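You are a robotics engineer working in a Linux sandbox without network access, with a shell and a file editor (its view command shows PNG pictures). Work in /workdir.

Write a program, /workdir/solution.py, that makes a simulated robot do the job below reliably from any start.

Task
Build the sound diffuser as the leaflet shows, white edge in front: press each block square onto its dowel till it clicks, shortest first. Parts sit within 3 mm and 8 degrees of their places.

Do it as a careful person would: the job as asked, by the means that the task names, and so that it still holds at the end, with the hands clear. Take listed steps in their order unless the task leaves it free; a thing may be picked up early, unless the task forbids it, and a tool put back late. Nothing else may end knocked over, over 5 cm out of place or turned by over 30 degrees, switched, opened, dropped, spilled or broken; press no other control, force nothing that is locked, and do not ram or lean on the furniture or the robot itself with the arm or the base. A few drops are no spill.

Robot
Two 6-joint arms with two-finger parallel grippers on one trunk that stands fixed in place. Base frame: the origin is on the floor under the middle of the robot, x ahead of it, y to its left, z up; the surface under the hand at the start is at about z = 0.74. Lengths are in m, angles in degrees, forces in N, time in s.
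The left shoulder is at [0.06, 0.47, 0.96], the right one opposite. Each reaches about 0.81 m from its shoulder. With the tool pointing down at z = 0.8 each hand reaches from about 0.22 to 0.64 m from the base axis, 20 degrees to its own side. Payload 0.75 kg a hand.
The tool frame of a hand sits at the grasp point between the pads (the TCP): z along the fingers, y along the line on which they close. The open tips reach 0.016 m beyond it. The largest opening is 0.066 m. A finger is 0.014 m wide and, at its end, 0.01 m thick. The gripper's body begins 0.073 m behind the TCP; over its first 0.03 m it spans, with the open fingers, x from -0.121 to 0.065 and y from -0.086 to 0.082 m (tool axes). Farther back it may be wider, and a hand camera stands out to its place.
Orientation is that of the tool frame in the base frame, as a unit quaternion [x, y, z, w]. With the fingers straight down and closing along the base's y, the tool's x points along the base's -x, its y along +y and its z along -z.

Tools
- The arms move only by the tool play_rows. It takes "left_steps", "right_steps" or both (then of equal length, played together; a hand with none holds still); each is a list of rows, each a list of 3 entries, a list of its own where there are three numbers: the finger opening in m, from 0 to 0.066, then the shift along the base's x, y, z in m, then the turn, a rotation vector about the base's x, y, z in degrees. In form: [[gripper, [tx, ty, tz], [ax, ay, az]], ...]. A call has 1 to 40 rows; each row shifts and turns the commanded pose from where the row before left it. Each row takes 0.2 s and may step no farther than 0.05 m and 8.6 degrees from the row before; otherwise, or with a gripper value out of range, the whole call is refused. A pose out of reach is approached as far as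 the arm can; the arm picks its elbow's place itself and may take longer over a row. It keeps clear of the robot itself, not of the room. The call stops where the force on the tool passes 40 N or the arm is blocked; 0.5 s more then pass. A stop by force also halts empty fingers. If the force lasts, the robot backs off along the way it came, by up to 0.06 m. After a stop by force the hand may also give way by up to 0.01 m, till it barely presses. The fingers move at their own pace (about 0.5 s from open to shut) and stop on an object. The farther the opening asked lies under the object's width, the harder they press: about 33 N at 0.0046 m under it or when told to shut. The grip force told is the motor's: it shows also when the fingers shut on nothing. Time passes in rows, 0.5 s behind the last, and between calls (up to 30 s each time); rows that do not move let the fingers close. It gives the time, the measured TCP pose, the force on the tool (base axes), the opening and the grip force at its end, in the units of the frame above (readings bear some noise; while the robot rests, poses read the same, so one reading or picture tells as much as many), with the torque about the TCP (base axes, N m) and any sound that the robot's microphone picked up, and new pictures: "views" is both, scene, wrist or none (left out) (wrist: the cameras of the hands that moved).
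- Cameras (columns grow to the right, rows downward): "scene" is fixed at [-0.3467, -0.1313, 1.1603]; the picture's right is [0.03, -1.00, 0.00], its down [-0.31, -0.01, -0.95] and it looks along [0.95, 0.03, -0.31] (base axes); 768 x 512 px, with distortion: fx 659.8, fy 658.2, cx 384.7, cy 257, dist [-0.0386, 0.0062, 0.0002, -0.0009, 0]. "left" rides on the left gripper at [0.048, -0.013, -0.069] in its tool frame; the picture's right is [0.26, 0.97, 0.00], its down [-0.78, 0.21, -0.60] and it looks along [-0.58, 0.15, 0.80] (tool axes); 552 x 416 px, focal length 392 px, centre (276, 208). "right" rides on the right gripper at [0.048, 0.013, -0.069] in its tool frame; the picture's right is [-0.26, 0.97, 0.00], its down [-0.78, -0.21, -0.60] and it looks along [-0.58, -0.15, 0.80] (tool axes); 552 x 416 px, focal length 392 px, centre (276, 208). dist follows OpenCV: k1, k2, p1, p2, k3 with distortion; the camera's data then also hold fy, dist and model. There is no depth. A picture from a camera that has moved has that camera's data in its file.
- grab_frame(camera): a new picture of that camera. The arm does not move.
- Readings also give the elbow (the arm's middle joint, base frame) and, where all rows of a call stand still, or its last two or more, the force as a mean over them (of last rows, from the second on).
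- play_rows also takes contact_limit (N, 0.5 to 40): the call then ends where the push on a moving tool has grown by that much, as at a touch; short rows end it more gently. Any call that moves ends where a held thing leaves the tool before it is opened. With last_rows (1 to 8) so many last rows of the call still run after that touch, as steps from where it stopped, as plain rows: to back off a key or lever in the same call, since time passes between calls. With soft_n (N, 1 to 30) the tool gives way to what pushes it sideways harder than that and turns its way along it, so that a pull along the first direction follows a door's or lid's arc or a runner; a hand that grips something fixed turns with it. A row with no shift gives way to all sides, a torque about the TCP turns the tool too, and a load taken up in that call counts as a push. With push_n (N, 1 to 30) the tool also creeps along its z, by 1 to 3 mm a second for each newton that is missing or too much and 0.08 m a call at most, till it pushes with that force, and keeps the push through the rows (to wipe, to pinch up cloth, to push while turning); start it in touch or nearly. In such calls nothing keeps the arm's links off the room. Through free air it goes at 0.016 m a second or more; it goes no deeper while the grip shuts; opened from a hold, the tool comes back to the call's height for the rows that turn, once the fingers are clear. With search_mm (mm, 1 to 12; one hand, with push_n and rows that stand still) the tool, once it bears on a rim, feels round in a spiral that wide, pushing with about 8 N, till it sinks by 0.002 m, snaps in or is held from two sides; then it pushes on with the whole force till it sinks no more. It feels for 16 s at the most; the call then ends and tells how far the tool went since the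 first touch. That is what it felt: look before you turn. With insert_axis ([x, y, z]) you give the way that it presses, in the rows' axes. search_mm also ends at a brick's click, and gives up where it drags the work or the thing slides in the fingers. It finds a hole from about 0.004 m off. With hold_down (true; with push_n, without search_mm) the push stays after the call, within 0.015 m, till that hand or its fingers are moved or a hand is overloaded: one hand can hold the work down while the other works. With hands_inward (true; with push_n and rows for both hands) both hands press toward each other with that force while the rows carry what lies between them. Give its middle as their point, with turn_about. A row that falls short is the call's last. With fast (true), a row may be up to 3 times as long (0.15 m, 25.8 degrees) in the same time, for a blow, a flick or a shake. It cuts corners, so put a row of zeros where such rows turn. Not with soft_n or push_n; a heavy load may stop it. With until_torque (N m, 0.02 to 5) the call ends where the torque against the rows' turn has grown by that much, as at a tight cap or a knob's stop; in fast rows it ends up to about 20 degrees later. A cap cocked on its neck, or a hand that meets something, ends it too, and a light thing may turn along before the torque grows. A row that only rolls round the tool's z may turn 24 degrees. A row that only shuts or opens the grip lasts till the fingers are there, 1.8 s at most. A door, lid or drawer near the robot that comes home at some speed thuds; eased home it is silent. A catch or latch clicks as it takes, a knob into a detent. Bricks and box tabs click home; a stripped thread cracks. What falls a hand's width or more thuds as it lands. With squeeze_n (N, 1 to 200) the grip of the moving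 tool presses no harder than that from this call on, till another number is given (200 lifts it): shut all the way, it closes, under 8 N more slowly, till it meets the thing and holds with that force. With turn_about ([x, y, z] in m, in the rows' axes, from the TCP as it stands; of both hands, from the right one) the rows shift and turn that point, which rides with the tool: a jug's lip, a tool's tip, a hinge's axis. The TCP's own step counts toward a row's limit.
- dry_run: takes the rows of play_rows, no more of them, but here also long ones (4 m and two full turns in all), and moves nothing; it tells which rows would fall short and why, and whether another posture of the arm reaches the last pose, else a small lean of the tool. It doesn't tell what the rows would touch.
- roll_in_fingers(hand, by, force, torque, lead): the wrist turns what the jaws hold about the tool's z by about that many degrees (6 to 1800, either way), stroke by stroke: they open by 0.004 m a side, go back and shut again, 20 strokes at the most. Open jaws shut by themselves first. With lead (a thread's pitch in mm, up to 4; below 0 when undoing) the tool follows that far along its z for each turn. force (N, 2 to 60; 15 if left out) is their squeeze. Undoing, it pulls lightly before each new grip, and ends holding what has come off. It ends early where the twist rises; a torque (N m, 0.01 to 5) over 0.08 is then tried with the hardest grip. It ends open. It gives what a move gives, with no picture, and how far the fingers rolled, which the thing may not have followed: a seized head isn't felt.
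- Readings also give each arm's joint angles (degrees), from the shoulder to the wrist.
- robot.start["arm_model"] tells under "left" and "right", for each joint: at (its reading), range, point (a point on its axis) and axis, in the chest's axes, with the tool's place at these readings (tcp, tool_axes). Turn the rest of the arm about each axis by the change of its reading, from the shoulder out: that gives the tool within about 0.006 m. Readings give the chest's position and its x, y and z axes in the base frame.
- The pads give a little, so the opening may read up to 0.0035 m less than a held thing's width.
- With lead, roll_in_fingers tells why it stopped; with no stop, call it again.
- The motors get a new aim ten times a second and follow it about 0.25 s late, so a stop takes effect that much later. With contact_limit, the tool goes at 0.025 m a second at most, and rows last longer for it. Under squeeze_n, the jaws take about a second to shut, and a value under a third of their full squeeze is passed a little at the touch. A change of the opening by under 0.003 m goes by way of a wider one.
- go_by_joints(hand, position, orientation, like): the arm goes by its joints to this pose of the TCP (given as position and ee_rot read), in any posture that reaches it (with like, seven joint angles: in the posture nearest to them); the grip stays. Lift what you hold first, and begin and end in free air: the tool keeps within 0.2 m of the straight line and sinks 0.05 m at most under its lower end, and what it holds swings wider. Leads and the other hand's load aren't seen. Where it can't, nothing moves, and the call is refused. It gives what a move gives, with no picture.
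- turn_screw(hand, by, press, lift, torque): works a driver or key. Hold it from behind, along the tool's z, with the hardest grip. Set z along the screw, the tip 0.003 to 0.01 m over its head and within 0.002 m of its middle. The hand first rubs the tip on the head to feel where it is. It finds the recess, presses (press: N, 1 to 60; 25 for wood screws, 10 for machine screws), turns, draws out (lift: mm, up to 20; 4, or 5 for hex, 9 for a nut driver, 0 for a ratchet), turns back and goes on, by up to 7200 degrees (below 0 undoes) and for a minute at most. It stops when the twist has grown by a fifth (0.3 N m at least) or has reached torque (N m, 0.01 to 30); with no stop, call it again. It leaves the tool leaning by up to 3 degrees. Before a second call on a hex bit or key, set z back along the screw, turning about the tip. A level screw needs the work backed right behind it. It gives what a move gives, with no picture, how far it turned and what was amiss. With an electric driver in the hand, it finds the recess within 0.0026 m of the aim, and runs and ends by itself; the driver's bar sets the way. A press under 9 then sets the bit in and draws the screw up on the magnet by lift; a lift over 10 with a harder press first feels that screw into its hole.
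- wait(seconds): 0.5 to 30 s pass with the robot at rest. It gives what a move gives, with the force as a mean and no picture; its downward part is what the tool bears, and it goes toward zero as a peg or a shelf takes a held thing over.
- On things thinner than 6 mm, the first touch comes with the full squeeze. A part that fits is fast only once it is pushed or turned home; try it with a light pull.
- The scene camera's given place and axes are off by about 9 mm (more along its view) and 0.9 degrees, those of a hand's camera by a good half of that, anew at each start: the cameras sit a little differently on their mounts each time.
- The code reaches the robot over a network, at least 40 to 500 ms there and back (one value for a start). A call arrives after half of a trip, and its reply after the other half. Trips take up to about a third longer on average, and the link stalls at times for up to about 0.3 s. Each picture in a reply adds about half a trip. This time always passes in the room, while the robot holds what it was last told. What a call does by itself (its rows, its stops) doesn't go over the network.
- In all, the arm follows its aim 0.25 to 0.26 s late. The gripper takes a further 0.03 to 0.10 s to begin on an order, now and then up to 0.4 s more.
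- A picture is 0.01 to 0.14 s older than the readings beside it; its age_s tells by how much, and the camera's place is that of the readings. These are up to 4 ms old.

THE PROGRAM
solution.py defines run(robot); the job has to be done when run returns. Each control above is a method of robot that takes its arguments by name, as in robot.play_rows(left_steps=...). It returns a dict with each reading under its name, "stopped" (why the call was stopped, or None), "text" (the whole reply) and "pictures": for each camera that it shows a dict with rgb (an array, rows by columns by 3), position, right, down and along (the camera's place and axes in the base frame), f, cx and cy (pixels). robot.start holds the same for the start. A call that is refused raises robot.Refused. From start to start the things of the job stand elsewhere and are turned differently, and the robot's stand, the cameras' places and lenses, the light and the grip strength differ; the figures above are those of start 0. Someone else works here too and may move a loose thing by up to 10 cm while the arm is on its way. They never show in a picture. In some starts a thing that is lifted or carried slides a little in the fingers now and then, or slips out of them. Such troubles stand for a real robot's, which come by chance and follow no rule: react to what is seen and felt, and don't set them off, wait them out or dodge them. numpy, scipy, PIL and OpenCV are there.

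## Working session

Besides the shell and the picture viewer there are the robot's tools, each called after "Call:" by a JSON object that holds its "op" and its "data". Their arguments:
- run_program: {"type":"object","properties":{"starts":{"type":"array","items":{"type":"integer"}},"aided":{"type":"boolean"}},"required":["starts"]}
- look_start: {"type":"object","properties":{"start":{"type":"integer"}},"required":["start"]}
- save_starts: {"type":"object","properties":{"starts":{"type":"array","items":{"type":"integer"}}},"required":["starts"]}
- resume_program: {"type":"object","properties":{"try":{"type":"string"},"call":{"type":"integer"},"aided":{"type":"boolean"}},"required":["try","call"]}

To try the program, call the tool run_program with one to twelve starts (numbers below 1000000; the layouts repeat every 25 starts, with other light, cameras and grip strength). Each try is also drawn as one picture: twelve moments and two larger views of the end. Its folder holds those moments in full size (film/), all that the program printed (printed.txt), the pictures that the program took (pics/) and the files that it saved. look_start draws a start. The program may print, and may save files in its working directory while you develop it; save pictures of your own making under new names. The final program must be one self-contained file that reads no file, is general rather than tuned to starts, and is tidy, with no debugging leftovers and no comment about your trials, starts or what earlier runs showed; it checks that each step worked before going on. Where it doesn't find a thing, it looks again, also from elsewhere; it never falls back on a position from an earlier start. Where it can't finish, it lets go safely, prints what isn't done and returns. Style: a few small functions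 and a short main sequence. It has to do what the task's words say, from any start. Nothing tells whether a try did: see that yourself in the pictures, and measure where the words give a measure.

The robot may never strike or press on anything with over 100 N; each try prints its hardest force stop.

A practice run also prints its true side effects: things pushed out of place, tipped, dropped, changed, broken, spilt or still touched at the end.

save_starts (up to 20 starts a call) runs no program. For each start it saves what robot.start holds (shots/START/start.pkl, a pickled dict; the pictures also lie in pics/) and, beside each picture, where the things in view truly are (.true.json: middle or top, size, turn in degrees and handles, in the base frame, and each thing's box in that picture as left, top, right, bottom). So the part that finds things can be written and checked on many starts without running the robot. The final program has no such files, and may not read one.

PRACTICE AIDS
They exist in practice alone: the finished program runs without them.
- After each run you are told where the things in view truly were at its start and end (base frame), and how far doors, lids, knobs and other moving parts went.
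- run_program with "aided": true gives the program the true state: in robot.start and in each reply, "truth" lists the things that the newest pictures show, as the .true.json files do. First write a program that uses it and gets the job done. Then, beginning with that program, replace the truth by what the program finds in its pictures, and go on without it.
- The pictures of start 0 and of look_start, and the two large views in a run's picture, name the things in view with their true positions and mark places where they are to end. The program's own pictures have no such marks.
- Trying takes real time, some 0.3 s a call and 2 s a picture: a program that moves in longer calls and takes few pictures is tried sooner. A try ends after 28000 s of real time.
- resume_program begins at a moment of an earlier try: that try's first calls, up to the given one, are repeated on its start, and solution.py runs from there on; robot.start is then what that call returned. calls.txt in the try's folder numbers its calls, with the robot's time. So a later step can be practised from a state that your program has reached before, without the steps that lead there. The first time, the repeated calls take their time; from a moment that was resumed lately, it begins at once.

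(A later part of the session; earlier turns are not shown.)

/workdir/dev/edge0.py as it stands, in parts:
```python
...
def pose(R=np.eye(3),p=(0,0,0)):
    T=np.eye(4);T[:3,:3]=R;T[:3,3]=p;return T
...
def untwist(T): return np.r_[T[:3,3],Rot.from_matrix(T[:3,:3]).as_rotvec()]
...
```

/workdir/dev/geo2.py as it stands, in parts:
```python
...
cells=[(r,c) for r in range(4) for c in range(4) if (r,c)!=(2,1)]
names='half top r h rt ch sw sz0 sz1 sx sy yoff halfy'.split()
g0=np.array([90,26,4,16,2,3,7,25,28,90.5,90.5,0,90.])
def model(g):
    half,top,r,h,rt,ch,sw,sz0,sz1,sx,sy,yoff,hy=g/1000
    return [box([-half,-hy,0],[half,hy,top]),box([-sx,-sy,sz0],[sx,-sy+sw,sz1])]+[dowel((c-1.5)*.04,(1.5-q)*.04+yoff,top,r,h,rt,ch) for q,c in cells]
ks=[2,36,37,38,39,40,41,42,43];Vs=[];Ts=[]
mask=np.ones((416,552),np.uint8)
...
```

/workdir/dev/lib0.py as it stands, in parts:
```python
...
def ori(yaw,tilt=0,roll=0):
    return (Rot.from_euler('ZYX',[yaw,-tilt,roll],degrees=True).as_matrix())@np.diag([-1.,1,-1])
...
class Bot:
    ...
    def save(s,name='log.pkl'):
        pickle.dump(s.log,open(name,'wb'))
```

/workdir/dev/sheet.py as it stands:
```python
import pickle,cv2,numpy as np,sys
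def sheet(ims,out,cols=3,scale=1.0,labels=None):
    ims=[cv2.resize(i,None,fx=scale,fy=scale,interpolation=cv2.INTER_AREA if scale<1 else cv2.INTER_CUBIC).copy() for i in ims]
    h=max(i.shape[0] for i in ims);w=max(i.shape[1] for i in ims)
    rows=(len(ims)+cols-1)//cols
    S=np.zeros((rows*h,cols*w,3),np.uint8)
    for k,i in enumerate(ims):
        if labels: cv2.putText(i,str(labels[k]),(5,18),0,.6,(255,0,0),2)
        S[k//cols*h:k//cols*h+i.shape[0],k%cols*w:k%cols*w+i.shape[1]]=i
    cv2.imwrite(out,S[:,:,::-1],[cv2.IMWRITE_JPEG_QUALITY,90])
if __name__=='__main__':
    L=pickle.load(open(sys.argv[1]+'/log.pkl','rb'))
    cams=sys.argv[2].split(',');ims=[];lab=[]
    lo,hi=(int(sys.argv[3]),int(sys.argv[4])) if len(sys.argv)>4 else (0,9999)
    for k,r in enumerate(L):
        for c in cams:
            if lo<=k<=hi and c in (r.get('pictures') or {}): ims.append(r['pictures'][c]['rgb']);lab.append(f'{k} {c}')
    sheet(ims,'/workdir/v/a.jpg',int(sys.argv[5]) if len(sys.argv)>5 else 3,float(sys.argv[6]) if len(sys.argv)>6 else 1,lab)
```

View /workdir/v/a.jpg

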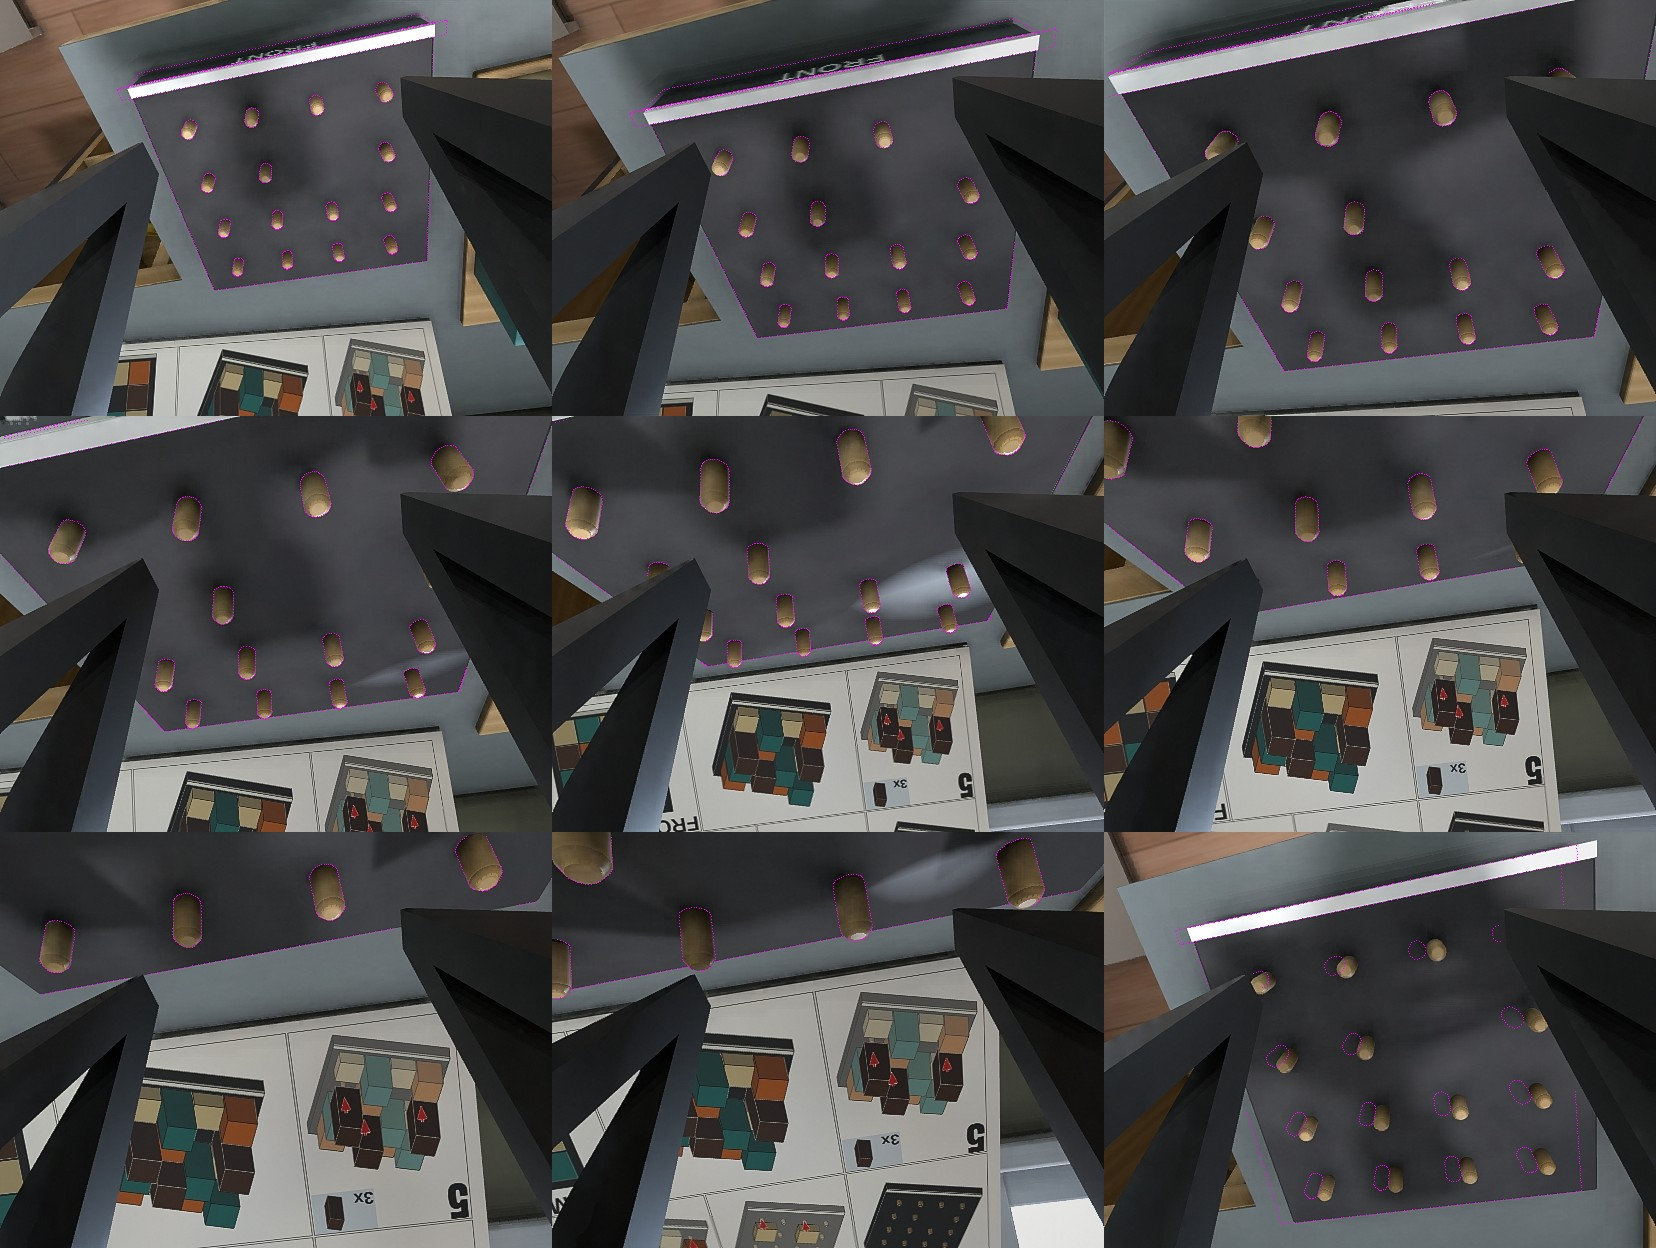

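```bash
cd /workdir; sed -i 's/ks=\[2,36,37,38,39,40,41,42,43\]/ks=[2,36,37,38,39,40,41,42]/; s/yoff halfy/yoff halfy front/; s/g0=np.array(.*/g0=np.array([89,28,4,14,2.5,2,7,26,29,90,90,0,89.,89])/; s/yoff,hy=g/yoff,hy,fr=g/; s/box(\[-half,-hy,0\]/box([-half,-fr,0]/; s/-g0)\/3\]/-g0)\/3,x[[1,11]]*10-[280,0]]/' dev/geo2.py; python3 dev/geo2.py | sed -n 4p
cat > dev/kin0.py <<'E'
import numpy as np
from edge0 import pose,twist,untwist,inv,Rot
IDX=[0,1,3,4,5,6]
class Kin:
    def __init__(s,start,h):
        m=start['arm_model'][h];c=np.array(start['chest position']);s.h=h
        s.q0=np.radians(m['at'])[IDX];s.P=np.array(m['point'])[IDX]+c;s.A=np.array(m['axis'])[IDX]
        s.A/=np.linalg.norm(s.A,axis=1)[:,None]
        s.T0=pose(Rot.from_matrix(np.array(m['tool_axes']).T).as_matrix(),np.array(m['tcp'])+c)
    def fk(s,q,jac=False):
        T=np.eye(4);ax=[];pt=[]
        for R,p,a in zip(Rot.from_rotvec(s.A*(q-s.q0)[:,None]).as_matrix(),s.P,s.A):
            ax.append(T[:3,:3]@a);pt.append(T[:3,:3]@p+T[:3,3]);T=T@pose(R,p-R@p)
        T=T@s.T0
        if not jac: return T
        ax=np.array(ax);return T,np.vstack([np.cross(ax,T[:3,3]-np.array(pt)).T,ax.T])
    def ik(s,G,q):
        for i in range(30):
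            T,J=s.fk(q,True);e=np.r_[G[:3,3]-T[:3,3],Rot.from_matrix(G[:3,:3]@T[:3,:3].T).as_rotvec()]
            if abs(e).max()<1e-6: break
            d=np.linalg.solve(J.T@J+1e-6*np.eye(6),J.T@e);q=q+d*min(1,.3/abs(d).max())
        return q
    def read(s,r):
        T=pose(Rot.from_quat(r[s.h+'_ee_rot']).as_matrix(),r[s.h+'_position']);q=np.radians(r[s.h+'_joint angles'])[IDX]
        return T,q
E
cat > solution.py <<'E'
import sys,os
sys.path.insert(0,'/workdir/dev')
from lib0 import *
from kin0 import *
def run(robot):
    b=Bot(robot);rng=np.random.default_rng(1)
    base=[t for t in robot.start['truth'] if 'base' in t['name']][0]
    c=np.array(base['centre'])*[1,1,0]+[0,0,.768];yaw=base['yaw']+90
    ey=np.array([np.cos(np.radians(yaw)),np.sin(np.radians(yaw)),0]); ex=np.array([ey[1],-ey[0],0])
    K={h:Kin(robot.start,h) for h in('left','right')}
    def go(h,p,R,**kw):
        r=b.go(h,p,R,**kw);r['cmd']=(h,p,R)
    def ok(h,p,R): return np.linalg.norm(p-0.2*R[:,2]-[.06,.47 if h=='left' else -.47,.96])<0.59
    go('left',np.array([0.3,0.3,1.0]),ori(-30,0),still=2)
    for h,n in(('right',16),('left',8)):
        for i in range(n):
            while True:
                if h=='right':
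                    p=c+ey*rng.uniform(-.22,0)+ex*rng.uniform(-.1,.08)+[0,0,rng.uniform(.11,.2)];R=ori(yaw+rng.uniform(-25,25),rng.uniform(-10,30))
                else:
                    p=c+ey*rng.uniform(-.1,.1)+ex*rng.uniform(-.4,-.15)+[0,0,rng.uniform(.14,.25)];R=ori(yaw-90+rng.uniform(-25,25),rng.uniform(-10,30))
                if ok(h,p,R): break
            go(h,p,R,views='wrist',still=2)
            if i%2==0:
                q=K[h].ik(pose(R,p),K[h].read(b.last)[1])
                for j in range(3):
                    T=K[h].fk(q+np.radians(rng.choice([-1,1],6)*rng.uniform(0.3,1.6,6)))
                    go(h,T[:3,3],T[:3,:3],still=2,views='wrist' if j==0 else 'none')
        if h=='right': go(h,np.array([0.35,-0.35,0.95]),ori(30,0),still=2)
    b.save()
E
```

```text
{'half': 89.25, 'top': 28.0, 'r': 3.95, 'h': 13.91, 'rt': 2.58, 'ch': 1.86, 'sw': 7.18, 'sz0': 26.49, 'sz1': 28.02, 'sx': 108.77, 'sy': 90.96, 'yoff': 0.04, 'halfy': 88.88, 'front': 89.19} 0.1439203470826027
```

Call:
{"op": "run_program", "data": {"starts": [10,2,13], "aided": true}}

```text
start 10: the program ran to its end; ended at 107 s after 62 calls; force stops 0; side effects: none; picture: runs/005_start10/film.png
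truly, at the start (base frame, m): diffuser base middle [0.555, -0.228, 0.761], turned -47.0 degrees; low block middle [0.337, 0.059, 0.774], turned -45.0 degrees; short block middle [0.288, 0.011, 0.761], turned -45.0 degrees; tall block middle [0.386, 0.108, 0.786], turned -45.0 degrees; short block middle [0.337, -0.038, 0.761], turned -45.0 degrees; long block middle [0.435, 0.157, 0.799], turned -45.0 degrees; low block middle [0.386, 0.011, 0.774], turned -45.0 degrees; long block middle [0.484, 0.108, 0.799], turned -45.0 degrees; short block middle [0.386, -0.087, 0.761], turned -45.0 degrees; tall block middle [0.435, 0.059, 0.786], turned -45.0 degrees; long block middle [0.532, 0.059, 0.799], turned -45.0 degrees; tall block middle [0.484, 0.011, 0.786], turned -45.0 degrees; tall block middle [0.532, -0.038, 0.786], turned -45.0 degrees; low block middle [0.435, -0.038, 0.774], turned -45.0 degrees; short block middle [0.435, -0.136, 0.761], turned -45.0 degrees; low block middle [0.484, -0.087, 0.774], turned -45.0 degrees
truly, at the end (base frame, m): diffuser base middle [0.555, -0.228, 0.761], turned -47.0 degrees; low block middle [0.337, 0.059, 0.774], turned -45.0 degrees; short block middle [0.288, 0.011, 0.761], turned -45.0 degrees; tall block middle [0.386, 0.108, 0.786], turned -45.0 degrees; short block middle [0.337, -0.038, 0.761], turned -45.0 degrees; long block middle [0.435, 0.157, 0.799], turned -45.0 degrees; low block middle [0.386, 0.011, 0.774], turned -45.0 degrees; long block middle [0.484, 0.108, 0.799], turned -45.0 degrees; short block middle [0.386, -0.087, 0.761], turned -45.0 degrees; tall block middle [0.435, 0.059, 0.786], turned -45.0 degrees; long block middle [0.532, 0.059, 0.799], turned -45.0 degrees; tall block middle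 [0.484, 0.011, 0.786], turned -45.0 degrees; tall block middle [0.532, -0.038, 0.786], turned -45.0 degrees; low block middle [0.435, -0.038, 0.774], turned -45.0 degrees; short block middle [0.435, -0.136, 0.761], turned -45.0 degrees; low block middle [0.484, -0.087, 0.774], turned -45.0 degrees

start 2: the program ran to its end; ended at 113 s after 62 calls; force stops 0; side effects: none; picture: runs/005_start2/film.png
truly, at the start (base frame, m): diffuser base middle [0.573, -0.13, 0.761], turned -53.0 degrees; low block middle [0.326, 0.128, 0.774], turned -45.0 degrees; short block middle [0.277, 0.08, 0.761], turned -45.0 degrees; tall block middle [0.375, 0.177, 0.786], turned -45.0 degrees; short block middle [0.326, 0.031, 0.761], turned -45.0 degrees; long block middle [0.425, 0.225, 0.799], turned -45.0 degrees; low block middle [0.375, 0.079, 0.774], turned -45.0 degrees; long block middle [0.473, 0.176, 0.799], turned -45.0 degrees; short block middle [0.374, -0.018, 0.761], turned -45.0 degrees; tall block middle [0.424, 0.128, 0.786], turned -45.0 degrees; long block middle [0.521, 0.127, 0.799], turned -45.0 degrees; tall block middle [0.472, 0.079, 0.786], turned -45.0 degrees; tall block middle [0.521, 0.03, 0.786], turned -45.0 degrees; low block middle [0.423, 0.03, 0.774], turned -45.0 degrees; short block middle [0.423, -0.067, 0.761], turned -45.0 degrees; low block middle [0.472, -0.019, 0.774], turned -45.0 degrees
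truly, at the end (base frame, m): diffuser base middle [0.573, -0.13, 0.761], turned -53.0 degrees; low block middle [0.326, 0.128, 0.774], turned -45.0 degrees; short block middle [0.277, 0.08, 0.761], turned -45.0 degrees; tall block middle [0.375, 0.177, 0.786], turned -45.0 degrees; short block middle [0.326, 0.031, 0.761], turned -45.0 degrees; long block middle [0.425, 0.225, 0.799], turned -45.0 degrees; short block middle [0.374, -0.018, 0.761], turned -45.0 degrees; long block middle [0.521, 0.127, 0.799], turned -45.0 degrees; tall block middle [0.472, 0.079, 0.786], turned -45.0 degrees; tall block middle [0.521, 0.03, 0.786], turned -45.0 degrees; low block middle [0.423, 0.03, 0.774], turned -45.0 degrees; short block middle [0.423, -0.067, 0.761], turned -45.0 degrees; low block middle [0.472, -0.019, 0.774], turned -45.0 degrees; block board middle [0.424, 0.079, 0.744], turned -45.0 degrees

start 13: the program ran to its end; ended at 104 s after 62 calls; force stops 0; side effects: none; picture: runs/005_start13/film.png
truly, at the start (base frame, m): diffuser base middle [0.573, -0.083, 0.761], turned -51.0 degrees; low block middle [0.337, 0.201, 0.774], turned -45.0 degrees; short block middle [0.289, 0.152, 0.761], turned -45.0 degrees; tall block middle [0.386, 0.25, 0.786], turned -45.0 degrees; short block middle [0.337, 0.103, 0.761], turned -45.0 degrees; long block middle [0.435, 0.298, 0.799], turned -45.0 degrees; low block middle [0.386, 0.152, 0.774], turned -45.0 degrees; long block middle [0.484, 0.25, 0.799], turned -45.0 degrees; short block middle [0.386, 0.054, 0.761], turned -45.0 degrees; tall block middle [0.435, 0.201, 0.786], turned -45.0 degrees; long block middle [0.532, 0.201, 0.799], turned -45.0 degrees; tall block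 middle [0.484, 0.152, 0.786], turned -45.0 degrees; tall block middle [0.532, 0.103, 0.786], turned -45.0 degrees; low block middle [0.435, 0.103, 0.774], turned -45.0 degrees; short block middle [0.435, 0.006, 0.761], turned -45.0 degrees; low block middle [0.484, 0.054, 0.774], turned -45.0 degrees
truly, at the end (base frame, m): diffuser base middle [0.573, -0.083, 0.761], turned -51.0 degrees; low block middle [0.337, 0.201, 0.774], turned -45.0 degrees; short block middle [0.289, 0.152, 0.761], turned -45.0 degrees; tall block middle [0.386, 0.25, 0.786], turned -45.0 degrees; short block middle [0.337, 0.103, 0.761], turned -45.0 degrees; long block middle [0.435, 0.298, 0.799], turned -45.0 degrees; low block middle [0.386, 0.152, 0.774], turned -45.0 degrees; long block middle [0.484, 0.25, 0.799], turned -45.0 degrees; short block middle [0.386, 0.054, 0.761], turned -45.0 degrees; tall block middle [0.435, 0.201, 0.786], turned -45.0 degrees; long block middle [0.532, 0.201, 0.799], turned -45.0 degrees; tall block middle [0.484, 0.152, 0.786], turned -45.0 degrees; tall block middle [0.532, 0.103, 0.786], turned -45.0 degrees; low block middle [0.435, 0.103, 0.774], turned -45.0 degrees; short block middle [0.435, 0.006, 0.761], turned -45.0 degrees; low block middle [0.484, 0.054, 0.774], turned -45.0 degrees
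```

```bash
cd /workdir; cat > dev/fric.py <<'E'
import pickle,sys
sys.path.insert(0,'/workdir/dev')
from kin0 import *
np.set_printoptions(precision=2,suppress=True,linewidth=200)
for s in [10,2,13]:
  L=pickle.load(open(f'runs/005_start{s}/log.pkl','rb'))
  for h in['right','left']:
    K=Kin(L[0],h);prev=None;rows=[];fe=[]
    for r in L:
        T,q=K.read(r);fe.append(untwist(inv(K.fk(q))@T));q=K.ik(T,q)
        if 'cmd' in r and r['cmd'][0]==h:
            qc=K.ik(pose(r['cmd'][2],r['cmd'][1]),q)
            tau=K.fk(q,True)[1].T@np.r_[r[h+'_ft_force'],r[h+'_torque']]
            rows.append(np.r_[np.degrees(qc-q),np.degrees(q-prev),tau,np.degrees(q)])
            if s==10 and h=='right' and len(rows)<22: print(rows[-1][:6],rows[-1][6:12].round(1),tau)
        prev=q
    rows=np.array(rows);print(s,h,'fk err',np.std(fe,0)*[1e3,1e3,1e3,57,57,57],np.mean(fe,0)*[1e3,1e3,1e3,57,57,57])
    for j in range(6):
        e,m,t=rows[:,j],rows[:,6+j],rows[:,12+j];up=m>.3;dn=m<-.3
        k=np.polyfit(e,t,1)
        print('  j',j,'up %.2f+-%.2f dn %.2f+-%.2f'%(e[up].mean(),e[up].std(),e[dn].mean(),e[dn].std()),'tau=%.3f*e+%.2f res %.3f'%(k[0],k[1],np.std(t-np.polyval(k,e))),'tau up %.2f+-%.2f dn %.2f+-%.2f'%(t[up].mean(),t[up].std(),t[dn].mean(),t[dn].std()))
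E
python3 dev/fric.py
```

```text
[ 0.62 -0.08 -0.08 -1.31 -1.33  0.89] [-27.8  21.   -1.6   3.3 -20.7 -93.9] [0.61 0.79 2.34 0.2  1.38 0.03]
[ 0.9  -0.56  0.74 -1.27 -1.9   0.66] [ 0.7  0.1 -2.1  1.  -0.2 -1.1] [-0.31  0.56  1.42 -0.18  0.88  0.04]
[ 0.46 -0.74  0.66 -1.63 -1.4   1.16] [-1.4 -0.   0.7 -1.9  0.9 -0.1] [-0.13 -0.89 -1.68  0.02 -0.8   0.03]
[ 0.22  0.09  0.86 -1.14 -1.77  1.54] [ 0.1  0.4  1.   2.3 -1.3  1. ] [ 0.02 -1.31 -1.07 -0.03 -0.14 -0.07]
[ 0.45 -0.14 -0.03 -1.1  -1.02  0.52] [  8.5   4.3 -15.7  -9.4  19.2  11.3] [-0.17  0.98  2.46  0.09  1.54 -0.04]
[ 0.31 -0.77  0.04 -1.63 -1.35  1.69] [ -2.  -18.4  44.4  27.3 -50.3  -5.2] [-0.09 -0.02 -1.83  0.17 -0.96 -0.01]
[-0.03  0.17  0.22 -1.48 -1.32  1.42] [-0.6  0.   1.1 -0.6 -1.4  1.5] [-0.2  -0.66 -0.92  0.04 -0.28 -0.02]
[ 0.54 -0.32  0.11 -1.48 -0.72  1.1 ] [ 0.9 -0.1  0.2 -0.9  2.2  0. ] [-0.43  0.11 -1.04  0.09 -0.74  0.09]
[ 0.56 -0.74 -0.37 -1.16 -1.38  1.35] [ 0.7 -1.4 -0.3  0.5  0.4  0.2] [-0.01  1.75  1.13 -0.26  0.14 -0.1 ]
[ 0.59 -0.13 -0.28 -1.21 -0.49  0.79] [ 11.9  19.7 -42.8 -16.7  34.3  13.8] [ 0.2   0.52  2.19  0.02  1.55 -0.06]
[-0.11 -1.18  0.92 -0.87 -1.48  0.25] [ -2.7 -23.1  36.   13.8 -23.9 -13.2] [-0.25  0.   -1.55  0.06 -0.93  0.01]
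[ 0.12 -0.6   0.36 -1.08 -1.77  0.64] [-1.5 -0.  -0.8  0.6 -1.1 -0.9] [0.57 0.25 0.91 0.15 0.54 0.07]
[ 0.93 -1.4   1.01 -1.66 -1.21  1.54] [-0.  -0.6  1.  -0.4 -0.   0.1] [-0.34  0.41 -1.59  0.02 -1.23 -0.06]
[ 0.64  0.26  0.49 -1.52 -1.51  1.71] [-0.3  0.   1.6 -0.6 -0.2  0.1] [ 0.25 -0.84 -0.96  0.19 -0.21 -0.04]
[ 0.93  0.32 -0.58 -0.94  0.1   1.24] [  2.5   7.3 -21.2 -17.3  29.9  45.2] [-0.02  0.32  2.05 -0.05  1.31 -0.06]
[ 0.28 -0.9   1.25 -1.16 -1.27  0.55] [ -3.7 -12.2  21.1  -2.1  -3.5 -25.6] [ 0.22 -0.1  -1.57  0.19 -0.97  0.07]
[ 0.42 -1.03  0.62 -1.44 -1.42  1.41] [-1.  -0.9 -0.8 -1.  -0.6  0. ] [ 0.02  1.08  0.43  0.05 -0.37  0.01]
[ 0.93 -0.59  1.05 -1.13 -1.12  0.53] [ 1.  -0.1  0.2 -0.1 -1.1 -1.3] [-0.47 -0.04 -1.49 -0.19 -0.9   0.09]
[ 0.33  0.18  1.13 -1.01 -0.86  1.01] [-1.6  1.1  1.6  1.3  2.2  1.4] [ 0.26 -0.72 -0.82  0.11 -0.19  0.06]
[ 0.35 -0.75  1.05 -1.31 -1.62  1.49] [ -9.1  -9.1  11.9  10.8 -27.9   2.8] [-0.11  0.07 -1.62 -0.05 -0.94 -0.08]
[ 0.58  0.48 -0.87 -1.07 -0.1   0.95] [ 15.5  19.1 -30.3  -8.6  28.1  15.9] [-0.45  0.61  2.11 -0.25  1.19 -0.04]
10 right fk err [0.25 0.25 0.25 0.05 0.06 0.05] [ 0.11 -0.17 -0.02 -0.01 -0.01 -0.  ]
  j 0 up 0.74+-0.16 dn 0.38+-0.24 tau=-0.445*e+0.12 res 0.252 tau up -0.28+-0.24 dn 0.03+-0.27
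  j 1 up 0.26+-0.29 dn -0.89+-0.32 tau=-0.389*e+-0.00 res 0.651 tau up 0.00+-0.67 dn 0.40+-0.58
  j 2 up 0.72+-0.38 dn -0.09+-0.41 tau=-1.955*e+0.65 res 0.975 tau up -1.21+-0.54 dn 1.60+-0.65
  j 3 up -1.10+-0.22 dn -1.26+-0.26 tau=-0.091*e+-0.11 res 0.133 tau up 0.01+-0.14 dn 0.01+-0.13
  j 4 up -0.78+-0.50 dn -1.39+-0.39 tau=0.728*e+0.83 res 0.757 tau up 0.42+-0.84 dn -0.38+-0.68
  j 5 up 1.24+-0.46 dn 0.74+-0.37 tau=-0.070*e+0.08 res 0.048 tau up -0.05+-0.04 dn 0.05+-0.03
10 left fk err [0.25 0.22 0.3  0.05 0.07 0.06] [-0.27 -0.13 -0.12  0.01 -0.01 -0.03]
  j 0 up 0.63+-0.19 dn 0.09+-0.10 tau=-0.731*e+0.21 res 0.300 tau up -0.25+-0.31 dn 0.19+-0.34
  j 1 up 1.00+-0.26 dn -0.68+-0.47 tau=-0.075*e+0.37 res 0.808 tau up 0.77+-0.78 dn 0.09+-0.47
  j 2 up 0.47+-0.34 dn -1.14+-1.12 tau=-0.906*e+-0.31 res 1.499 tau up -1.58+-0.76 dn 1.93+-0.89
  j 3 up -1.24+-0.24 dn -1.34+-0.21 tau=-0.035*e+-0.05 res 0.139 tau up 0.03+-0.17 dn -0.04+-0.11
  j 4 up -0.38+-0.83 dn -1.02+-0.49 tau=0.772*e+0.52 res 1.196 tau up 0.75+-1.33 dn -0.78+-0.91
  j 5 up 0.70+-0.26 dn 0.33+-0.44 tau=-0.059*e+0.05 res 0.061 tau up -0.03+-0.06 dn 0.07+-0.03
2 right fk err [0.22 0.25 0.3  0.05 0.06 0.06] [ 0.01 -0.12  0.15 -0.01  0.01 -0.  ]
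  j 0 up 0.86+-0.18 dn 0.57+-0.16 tau=-0.385*e+0.25 res 0.307 tau up -0.18+-0.27 dn 0.11+-0.27
  j 1 up 0.32+-0.40 dn -0.49+-0.32 tau=0.085*e+0.34 res 0.551 tau up 0.60+-0.33 dn 0.41+-0.39
  j 2 up 0.15+-0.46 dn -0.62+-0.56 tau=-0.959*e+0.15 res 1.470 tau up -1.01+-1.03 dn 1.92+-0.47
  j 3 up -1.52+-0.56 dn -1.71+-0.58 tau=-0.014*e+-0.04 res 0.130 tau up -0.05+-0.13 dn 0.02+-0.12
  j 4 up -0.66+-0.53 dn -1.01+-0.64 tau=-0.134*e+0.08 res 1.117 tau up 0.51+-1.14 dn 0.03+-1.11
  j 5 up 1.68+-0.83 dn 0.84+-0.71 tau=-0.021*e+0.03 res 0.059 tau up -0.05+-0.03 dn 0.06+-0.03
2 left fk err [0.22 0.23 0.26 0.05 0.07 0.06] [-0.03 -0.09  0.09  0.    0.02 -0.01]
  j 0 up 0.55+-0.18 dn 0.23+-0.21 tau=0.143*e+0.06 res 0.272 tau up 0.11+-0.31 dn 0.04+-0.26
  j 1 up 0.10+-0.24 dn -1.07+-0.36 tau=0.562*e+0.75 res 0.675 tau up 0.75+-0.60 dn 0.26+-0.73
  j 2 up 0.48+-0.52 dn -0.47+-0.63 tau=-1.199*e+0.40 res 1.451 tau up -1.38+-1.26 dn 1.54+-0.83
  j 3 up -1.26+-0.22 dn -1.36+-0.35 tau=-0.029*e+0.02 res 0.097 tau up 0.08+-0.10 dn 0.06+-0.08
  j 4 up -0.68+-0.41 dn -0.80+-0.61 tau=0.338*e+0.46 res 1.148 tau up 0.85+-0.74 dn 0.00+-1.08
  j 5 up 0.88+-0.32 dn 0.33+-0.45 tau=-0.057*e+0.05 res 0.046 tau up -0.04+-0.04 dn 0.06+-0.02
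13 right fk err [0.23 0.26 0.29 0.06 0.06 0.06] [-0.03 -0.02  0.18  0.    0.01 -0.01]
  j 0 up 0.56+-0.19 dn 0.34+-0.21 tau=-0.087*e+-0.02 res 0.300 tau up -0.19+-0.25 dn 0.09+-0.28
  j 1 up 0.36+-0.52 dn -0.63+-0.57 tau=-0.144*e+0.32 res 0.716 tau up 0.54+-0.45 dn 0.50+-0.71
  j 2 up 0.59+-0.63 dn -0.18+-0.87 tau=-0.855*e+0.56 res 1.626 tau up -1.27+-1.09 dn 2.07+-0.58
  j 3 up -1.38+-0.34 dn -1.45+-0.27 tau=-0.055*e+-0.10 res 0.107 tau up -0.04+-0.11 dn -0.00+-0.10
  j 4 up -1.13+-0.86 dn -1.28+-0.68 tau=0.150*e+0.34 res 1.215 tau up 0.47+-1.15 dn 0.01+-1.24
  j 5 up 1.18+-0.59 dn 0.65+-0.38 tau=-0.017*e+0.01 res 0.049 tau up -0.04+-0.03 dn 0.04+-0.03
13 left fk err [0.16 0.25 0.25 0.06 0.06 0.05] [-0.17  0.08  0.11 -0.01 -0.   -0.01]
  j 0 up 0.72+-0.22 dn 0.09+-0.19 tau=-0.465*e+0.22 res 0.272 tau up -0.07+-0.37 dn 0.20+-0.15
  j 1 up -0.25+-0.16 dn -0.95+-0.46 tau=-0.209*e+0.20 res 0.673 tau up 0.76+-0.26 dn 0.02+-0.46
  j 2 up 0.49+-0.35 dn -0.17+-0.67 tau=-1.586*e+0.83 res 1.360 tau up -1.39+-0.92 dn 2.04+-0.62
  j 3 up -0.93+-0.23 dn -0.99+-0.25 tau=0.059*e+0.01 res 0.145 tau up -0.11+-0.16 dn 0.03+-0.09
  j 4 up -0.37+-0.47 dn -0.74+-0.47 tau=0.187*e+0.37 res 1.151 tau up 0.77+-0.96 dn -0.25+-1.15
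  j 5 up 0.96+-0.19 dn 0.35+-0.19 tau=-0.082*e+0.05 res 0.027 tau up -0.04+-0.02 dn 0.03+-0.02
```

```bash
cd /workdir; cat > dev/fric2.py <<'E'
import pickle,sys
sys.path.insert(0,'/workdir/dev')
from kin0 import *
from scipy.optimize import least_squares
np.set_printoptions(precision=2,suppress=True,linewidth=200)
for s in [10,2,13]:
  L=pickle.load(open(f'runs/005_start{s}/log.pkl','rb'))
  for h in['right']:
    K=Kin(L[0],h);T0,q=K.read(L[0]);prevT=T0;D=[];qp=K.ik(T0,q)
    for r in L:
        T,q=K.read(r);q=K.ik(T,q)
        if 'cmd' in r and r['cmd'][0]==h:
            G=pose(r['cmd'][2],r['cmd'][1]);path=[]
            rv=Rot.from_matrix(G[:3,:3]@prevT[:3,:3].T).as_rotvec()
            for t in np.linspace(0,1,9)[1:]:
                Gi=pose(Rot.from_rotvec(rv*t).as_matrix()@prevT[:3,:3],prevT[:3,3]+(G[:3,3]-prevT[:3,3])*t)
                qc=K.ik(Gi,q);Ji=inv(K.fk(qc,True)[1]);path.append((qc,np.c_[Ji[:,:3],Ji[:,3:]@Gi[:3,:3]]))
            D.append((qp,path,q,K.fk(q,True)[1]));prevT=G
        qp=q
    def pred(x,d):
        qp,path,q,J=d;cur=qp.copy()
        for qc,M in path:
            c=qc+M@(x[:6]*[1e-3,1e-3,1e-3,.01745,.01745,.01745])
            a=qc[1];b=qc[1]+qc[2];g=qc[1]+qc[2]+qc[4]
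            c=c+np.radians([0,x[12]+x[13]*np.sin(a)+x[14]*np.sin(b),x[15]*np.sin(b),0,x[16]*np.sin(g),0])
            w=np.radians(x[6:12]);cur=np.clip(cur,c-w,c+w)
        return cur
    def res(x): return np.r_[np.concatenate([np.degrees(pred(x,d)-d[2]) for d in D]),x*0.01]
    o=least_squares(res,np.r_[np.zeros(6),np.full(6,.3),np.zeros(5)],loss='soft_l1',f_scale=.1)
    print(s,h,'off',o.x[:6],'play',o.x[6:12],'sag',o.x[12:],'init rot',np.degrees(Rot.from_matrix(T0[:3,:3].T@np.diag([-1.,1,-1])).as_rotvec()))
    R=o.fun[:-17].reshape(-1,6);print('   res',R.std(0),'cart mm',np.array([d[3][:3]@np.radians(r)*1000 for d,r in zip(D,R)]).std(0))
    if s==10:
        for d,r in list(zip(D,R))[:25]: print(r,np.degrees(d[2]-d[0]).round(1),np.degrees(d[2]).round(0))
E
python3 dev/fric2.py
```

```text
10 right off [-1.26 -0.41  9.19 -0.76 -0.82 -0.04] play [0.28 0.67 0.46 0.13 0.19 0.32] sag [ 0.66  0.54  0.69  0.03 -0.19] init rot [-0.69 -0.92  0.34]
   res [0.22 0.15 0.29 0.15 0.2  0.25] cart mm [1.27 1.49 1.15]
[ 0.43 -0.   -0.06 -0.24  0.27  0.27] [-27.8  21.   -1.6   3.3 -20.7 -93.9] [ 13.  28.  83.   3.  69. -54.]
[ 0.14 -0.15  0.68 -0.19 -0.26  0.05] [ 0.7  0.1 -2.1  1.  -0.2 -1.1] [ 13.  28.  81.   4.  69. -55.]
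[ 0.26  0.05 -0.33 -0.29 -0.13  0.11] [-1.4 -0.   0.7 -1.9  0.9 -0.1] [ 12.  28.  81.   2.  70. -55.]
[-0.06  0.13  0.03 -0.08 -0.21  0.3 ] [ 0.1  0.4  1.   2.3 -1.3  1. ] [ 12.  29.  82.   5.  69. -54.]
[-0.26  0.1  -0.17  0.11  0.02 -0.46] [  8.5   4.3 -15.7  -9.4  19.2  11.3] [ 21.  33.  67.  -5.  88. -43.]
[ 0.04  0.05 -0.41 -0.21  0.07  0.47] [ -2.  -18.4  44.4  27.3 -50.3  -5.2] [ 19.  14. 111.  23.  37. -48.]
[-0.3  -0.03 -0.16  0.26  0.06 -0.53] [-0.6  0.   1.1 -0.6 -1.4  1.5] [ 18.  15. 112.  22.  36. -46.]
[-0.3   0.07 -0.24  0.16  0.33 -0.08] [ 0.9 -0.1  0.2 -0.9  2.2  0. ] [ 19.  14. 112.  21.  38. -46.]
[-0.27  0.07  0.07  0.23 -0.07 -0.22] [ 0.7 -1.4 -0.3  0.5  0.4  0.2] [ 20.  13. 112.  22.  39. -46.]
[-0.08 -0.08  0.05  0.08  0.09 -0.23] [ 11.9  19.7 -42.8 -16.7  34.3  13.8] [ 31.  33.  69.   5.  73. -32.]
[-0.35 -0.11  0.12  0.34  0.03 -0.56] [ -2.7 -23.1  36.   13.8 -23.9 -13.2] [ 29.  10. 105.  19.  49. -46.]
[-0.12 -0.03  0.47  0.16 -0.27 -0.21] [-1.5 -0.  -0.8  0.6 -1.1 -0.9] [ 27.  10. 105.  19.  48. -47.]
[ 0.11 -0.32  0.18 -0.15 -0.07  0.05] [-0.  -0.6  1.  -0.4 -0.   0.1] [ 27.   9. 106.  19.  48. -47.]
[ 0.36 -0.08 -0.25 -0.01 -0.02  0.19] [-0.3  0.   1.6 -0.6 -0.2  0.1] [ 27.   9. 107.  18.  48. -46.]
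[ 0.34 -0.03 -0.15 -0.03  0.32  0.41] [  2.5   7.3 -21.2 -17.3  29.9  45.2] [29. 16. 86.  1. 78. -1.]
[ 0.   -0.01  0.3   0.04  0.14 -0.11] [ -3.7 -12.2  21.1  -2.1  -3.5 -25.6] [ 26.   4. 107.  -1.  74. -27.]
[ 0.14 -0.08  0.53 -0.19 -0.04  0.06] [-1.  -0.9 -0.8 -1.  -0.6  0. ] [ 25.   3. 106.  -2.  73. -27.]
[ 0.09  0.04  0.04 -0.05  0.3  -0.22] [ 1.  -0.1  0.2 -0.1 -1.1 -1.3] [ 26.   3. 107.  -2.  72. -28.]
[ 0.06 -0.35  0.27 -0.12  0.17 -0.24] [-1.6  1.1  1.6  1.3  2.2  1.4] [ 24.   4. 108.  -1.  75. -27.]
[-0.01 -0.1   0.27  0.05 -0.3  -0.31] [ -9.1  -9.1  11.9  10.8 -27.9   2.8] [ 15.  -5. 120.  10.  47. -24.]
[-0.06  0.16 -0.53 -0.05  0.26 -0.  ] [ 15.5  19.1 -30.3  -8.6  28.1  15.9] [31. 14. 90.  1. 75. -8.]
[ 0.05  0.12 -0.43  0.21  0.08 -0.03] [ 0.4  0.8 -0.  -1.7  1.   1.6] [31. 15. 90. -0. 76. -6.]
[ 0.24  0.16 -0.53 -0.19  0.32  0.06] [-0.9 -0.   0.7  2.1  0.6 -0.1] [30. 15. 90.  2. 76. -6.]
[-0.04 -0.12 -0.03  0.01  0.   -0.13] [ 1.2 -0.1 -0.9  0.2  0.4 -1.4] [31. 15. 90.  2. 77. -8.]
[ 0.07  0.04  0.05 -0.3  -0.14  0.2 ] [ -3.   21.7 -22.2  -5.8   8.2 -26.5] [ 28.  37.  67.  -4.  85. -34.]
2 right off [ 2.41 -0.33  7.57 -1.16 -0.66  0.15] play [0.17 0.75 0.41 0.09 0.12 0.28] sag [ 0.88  1.25 -0.88  0.95  0.73] init rot [-0.92 -0.57  0.34]
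   res [0.16 0.31 0.55 0.16 0.35 0.22] cart mm [1.26 1.09 1.35]
13 right off [-0.93 -0.27  2.01 -1.36  0.2   0.7 ] play [ 0.15  0.67  0.49  0.06  0.   -0.56] sag [-0.13  0.63  0.08  0.19  1.51] init rot [-1.15 -0.8   0.34]
   res [0.18 0.26 0.43 0.28 0.38 0.32] cart mm [1.42 1.42 1.81]
```

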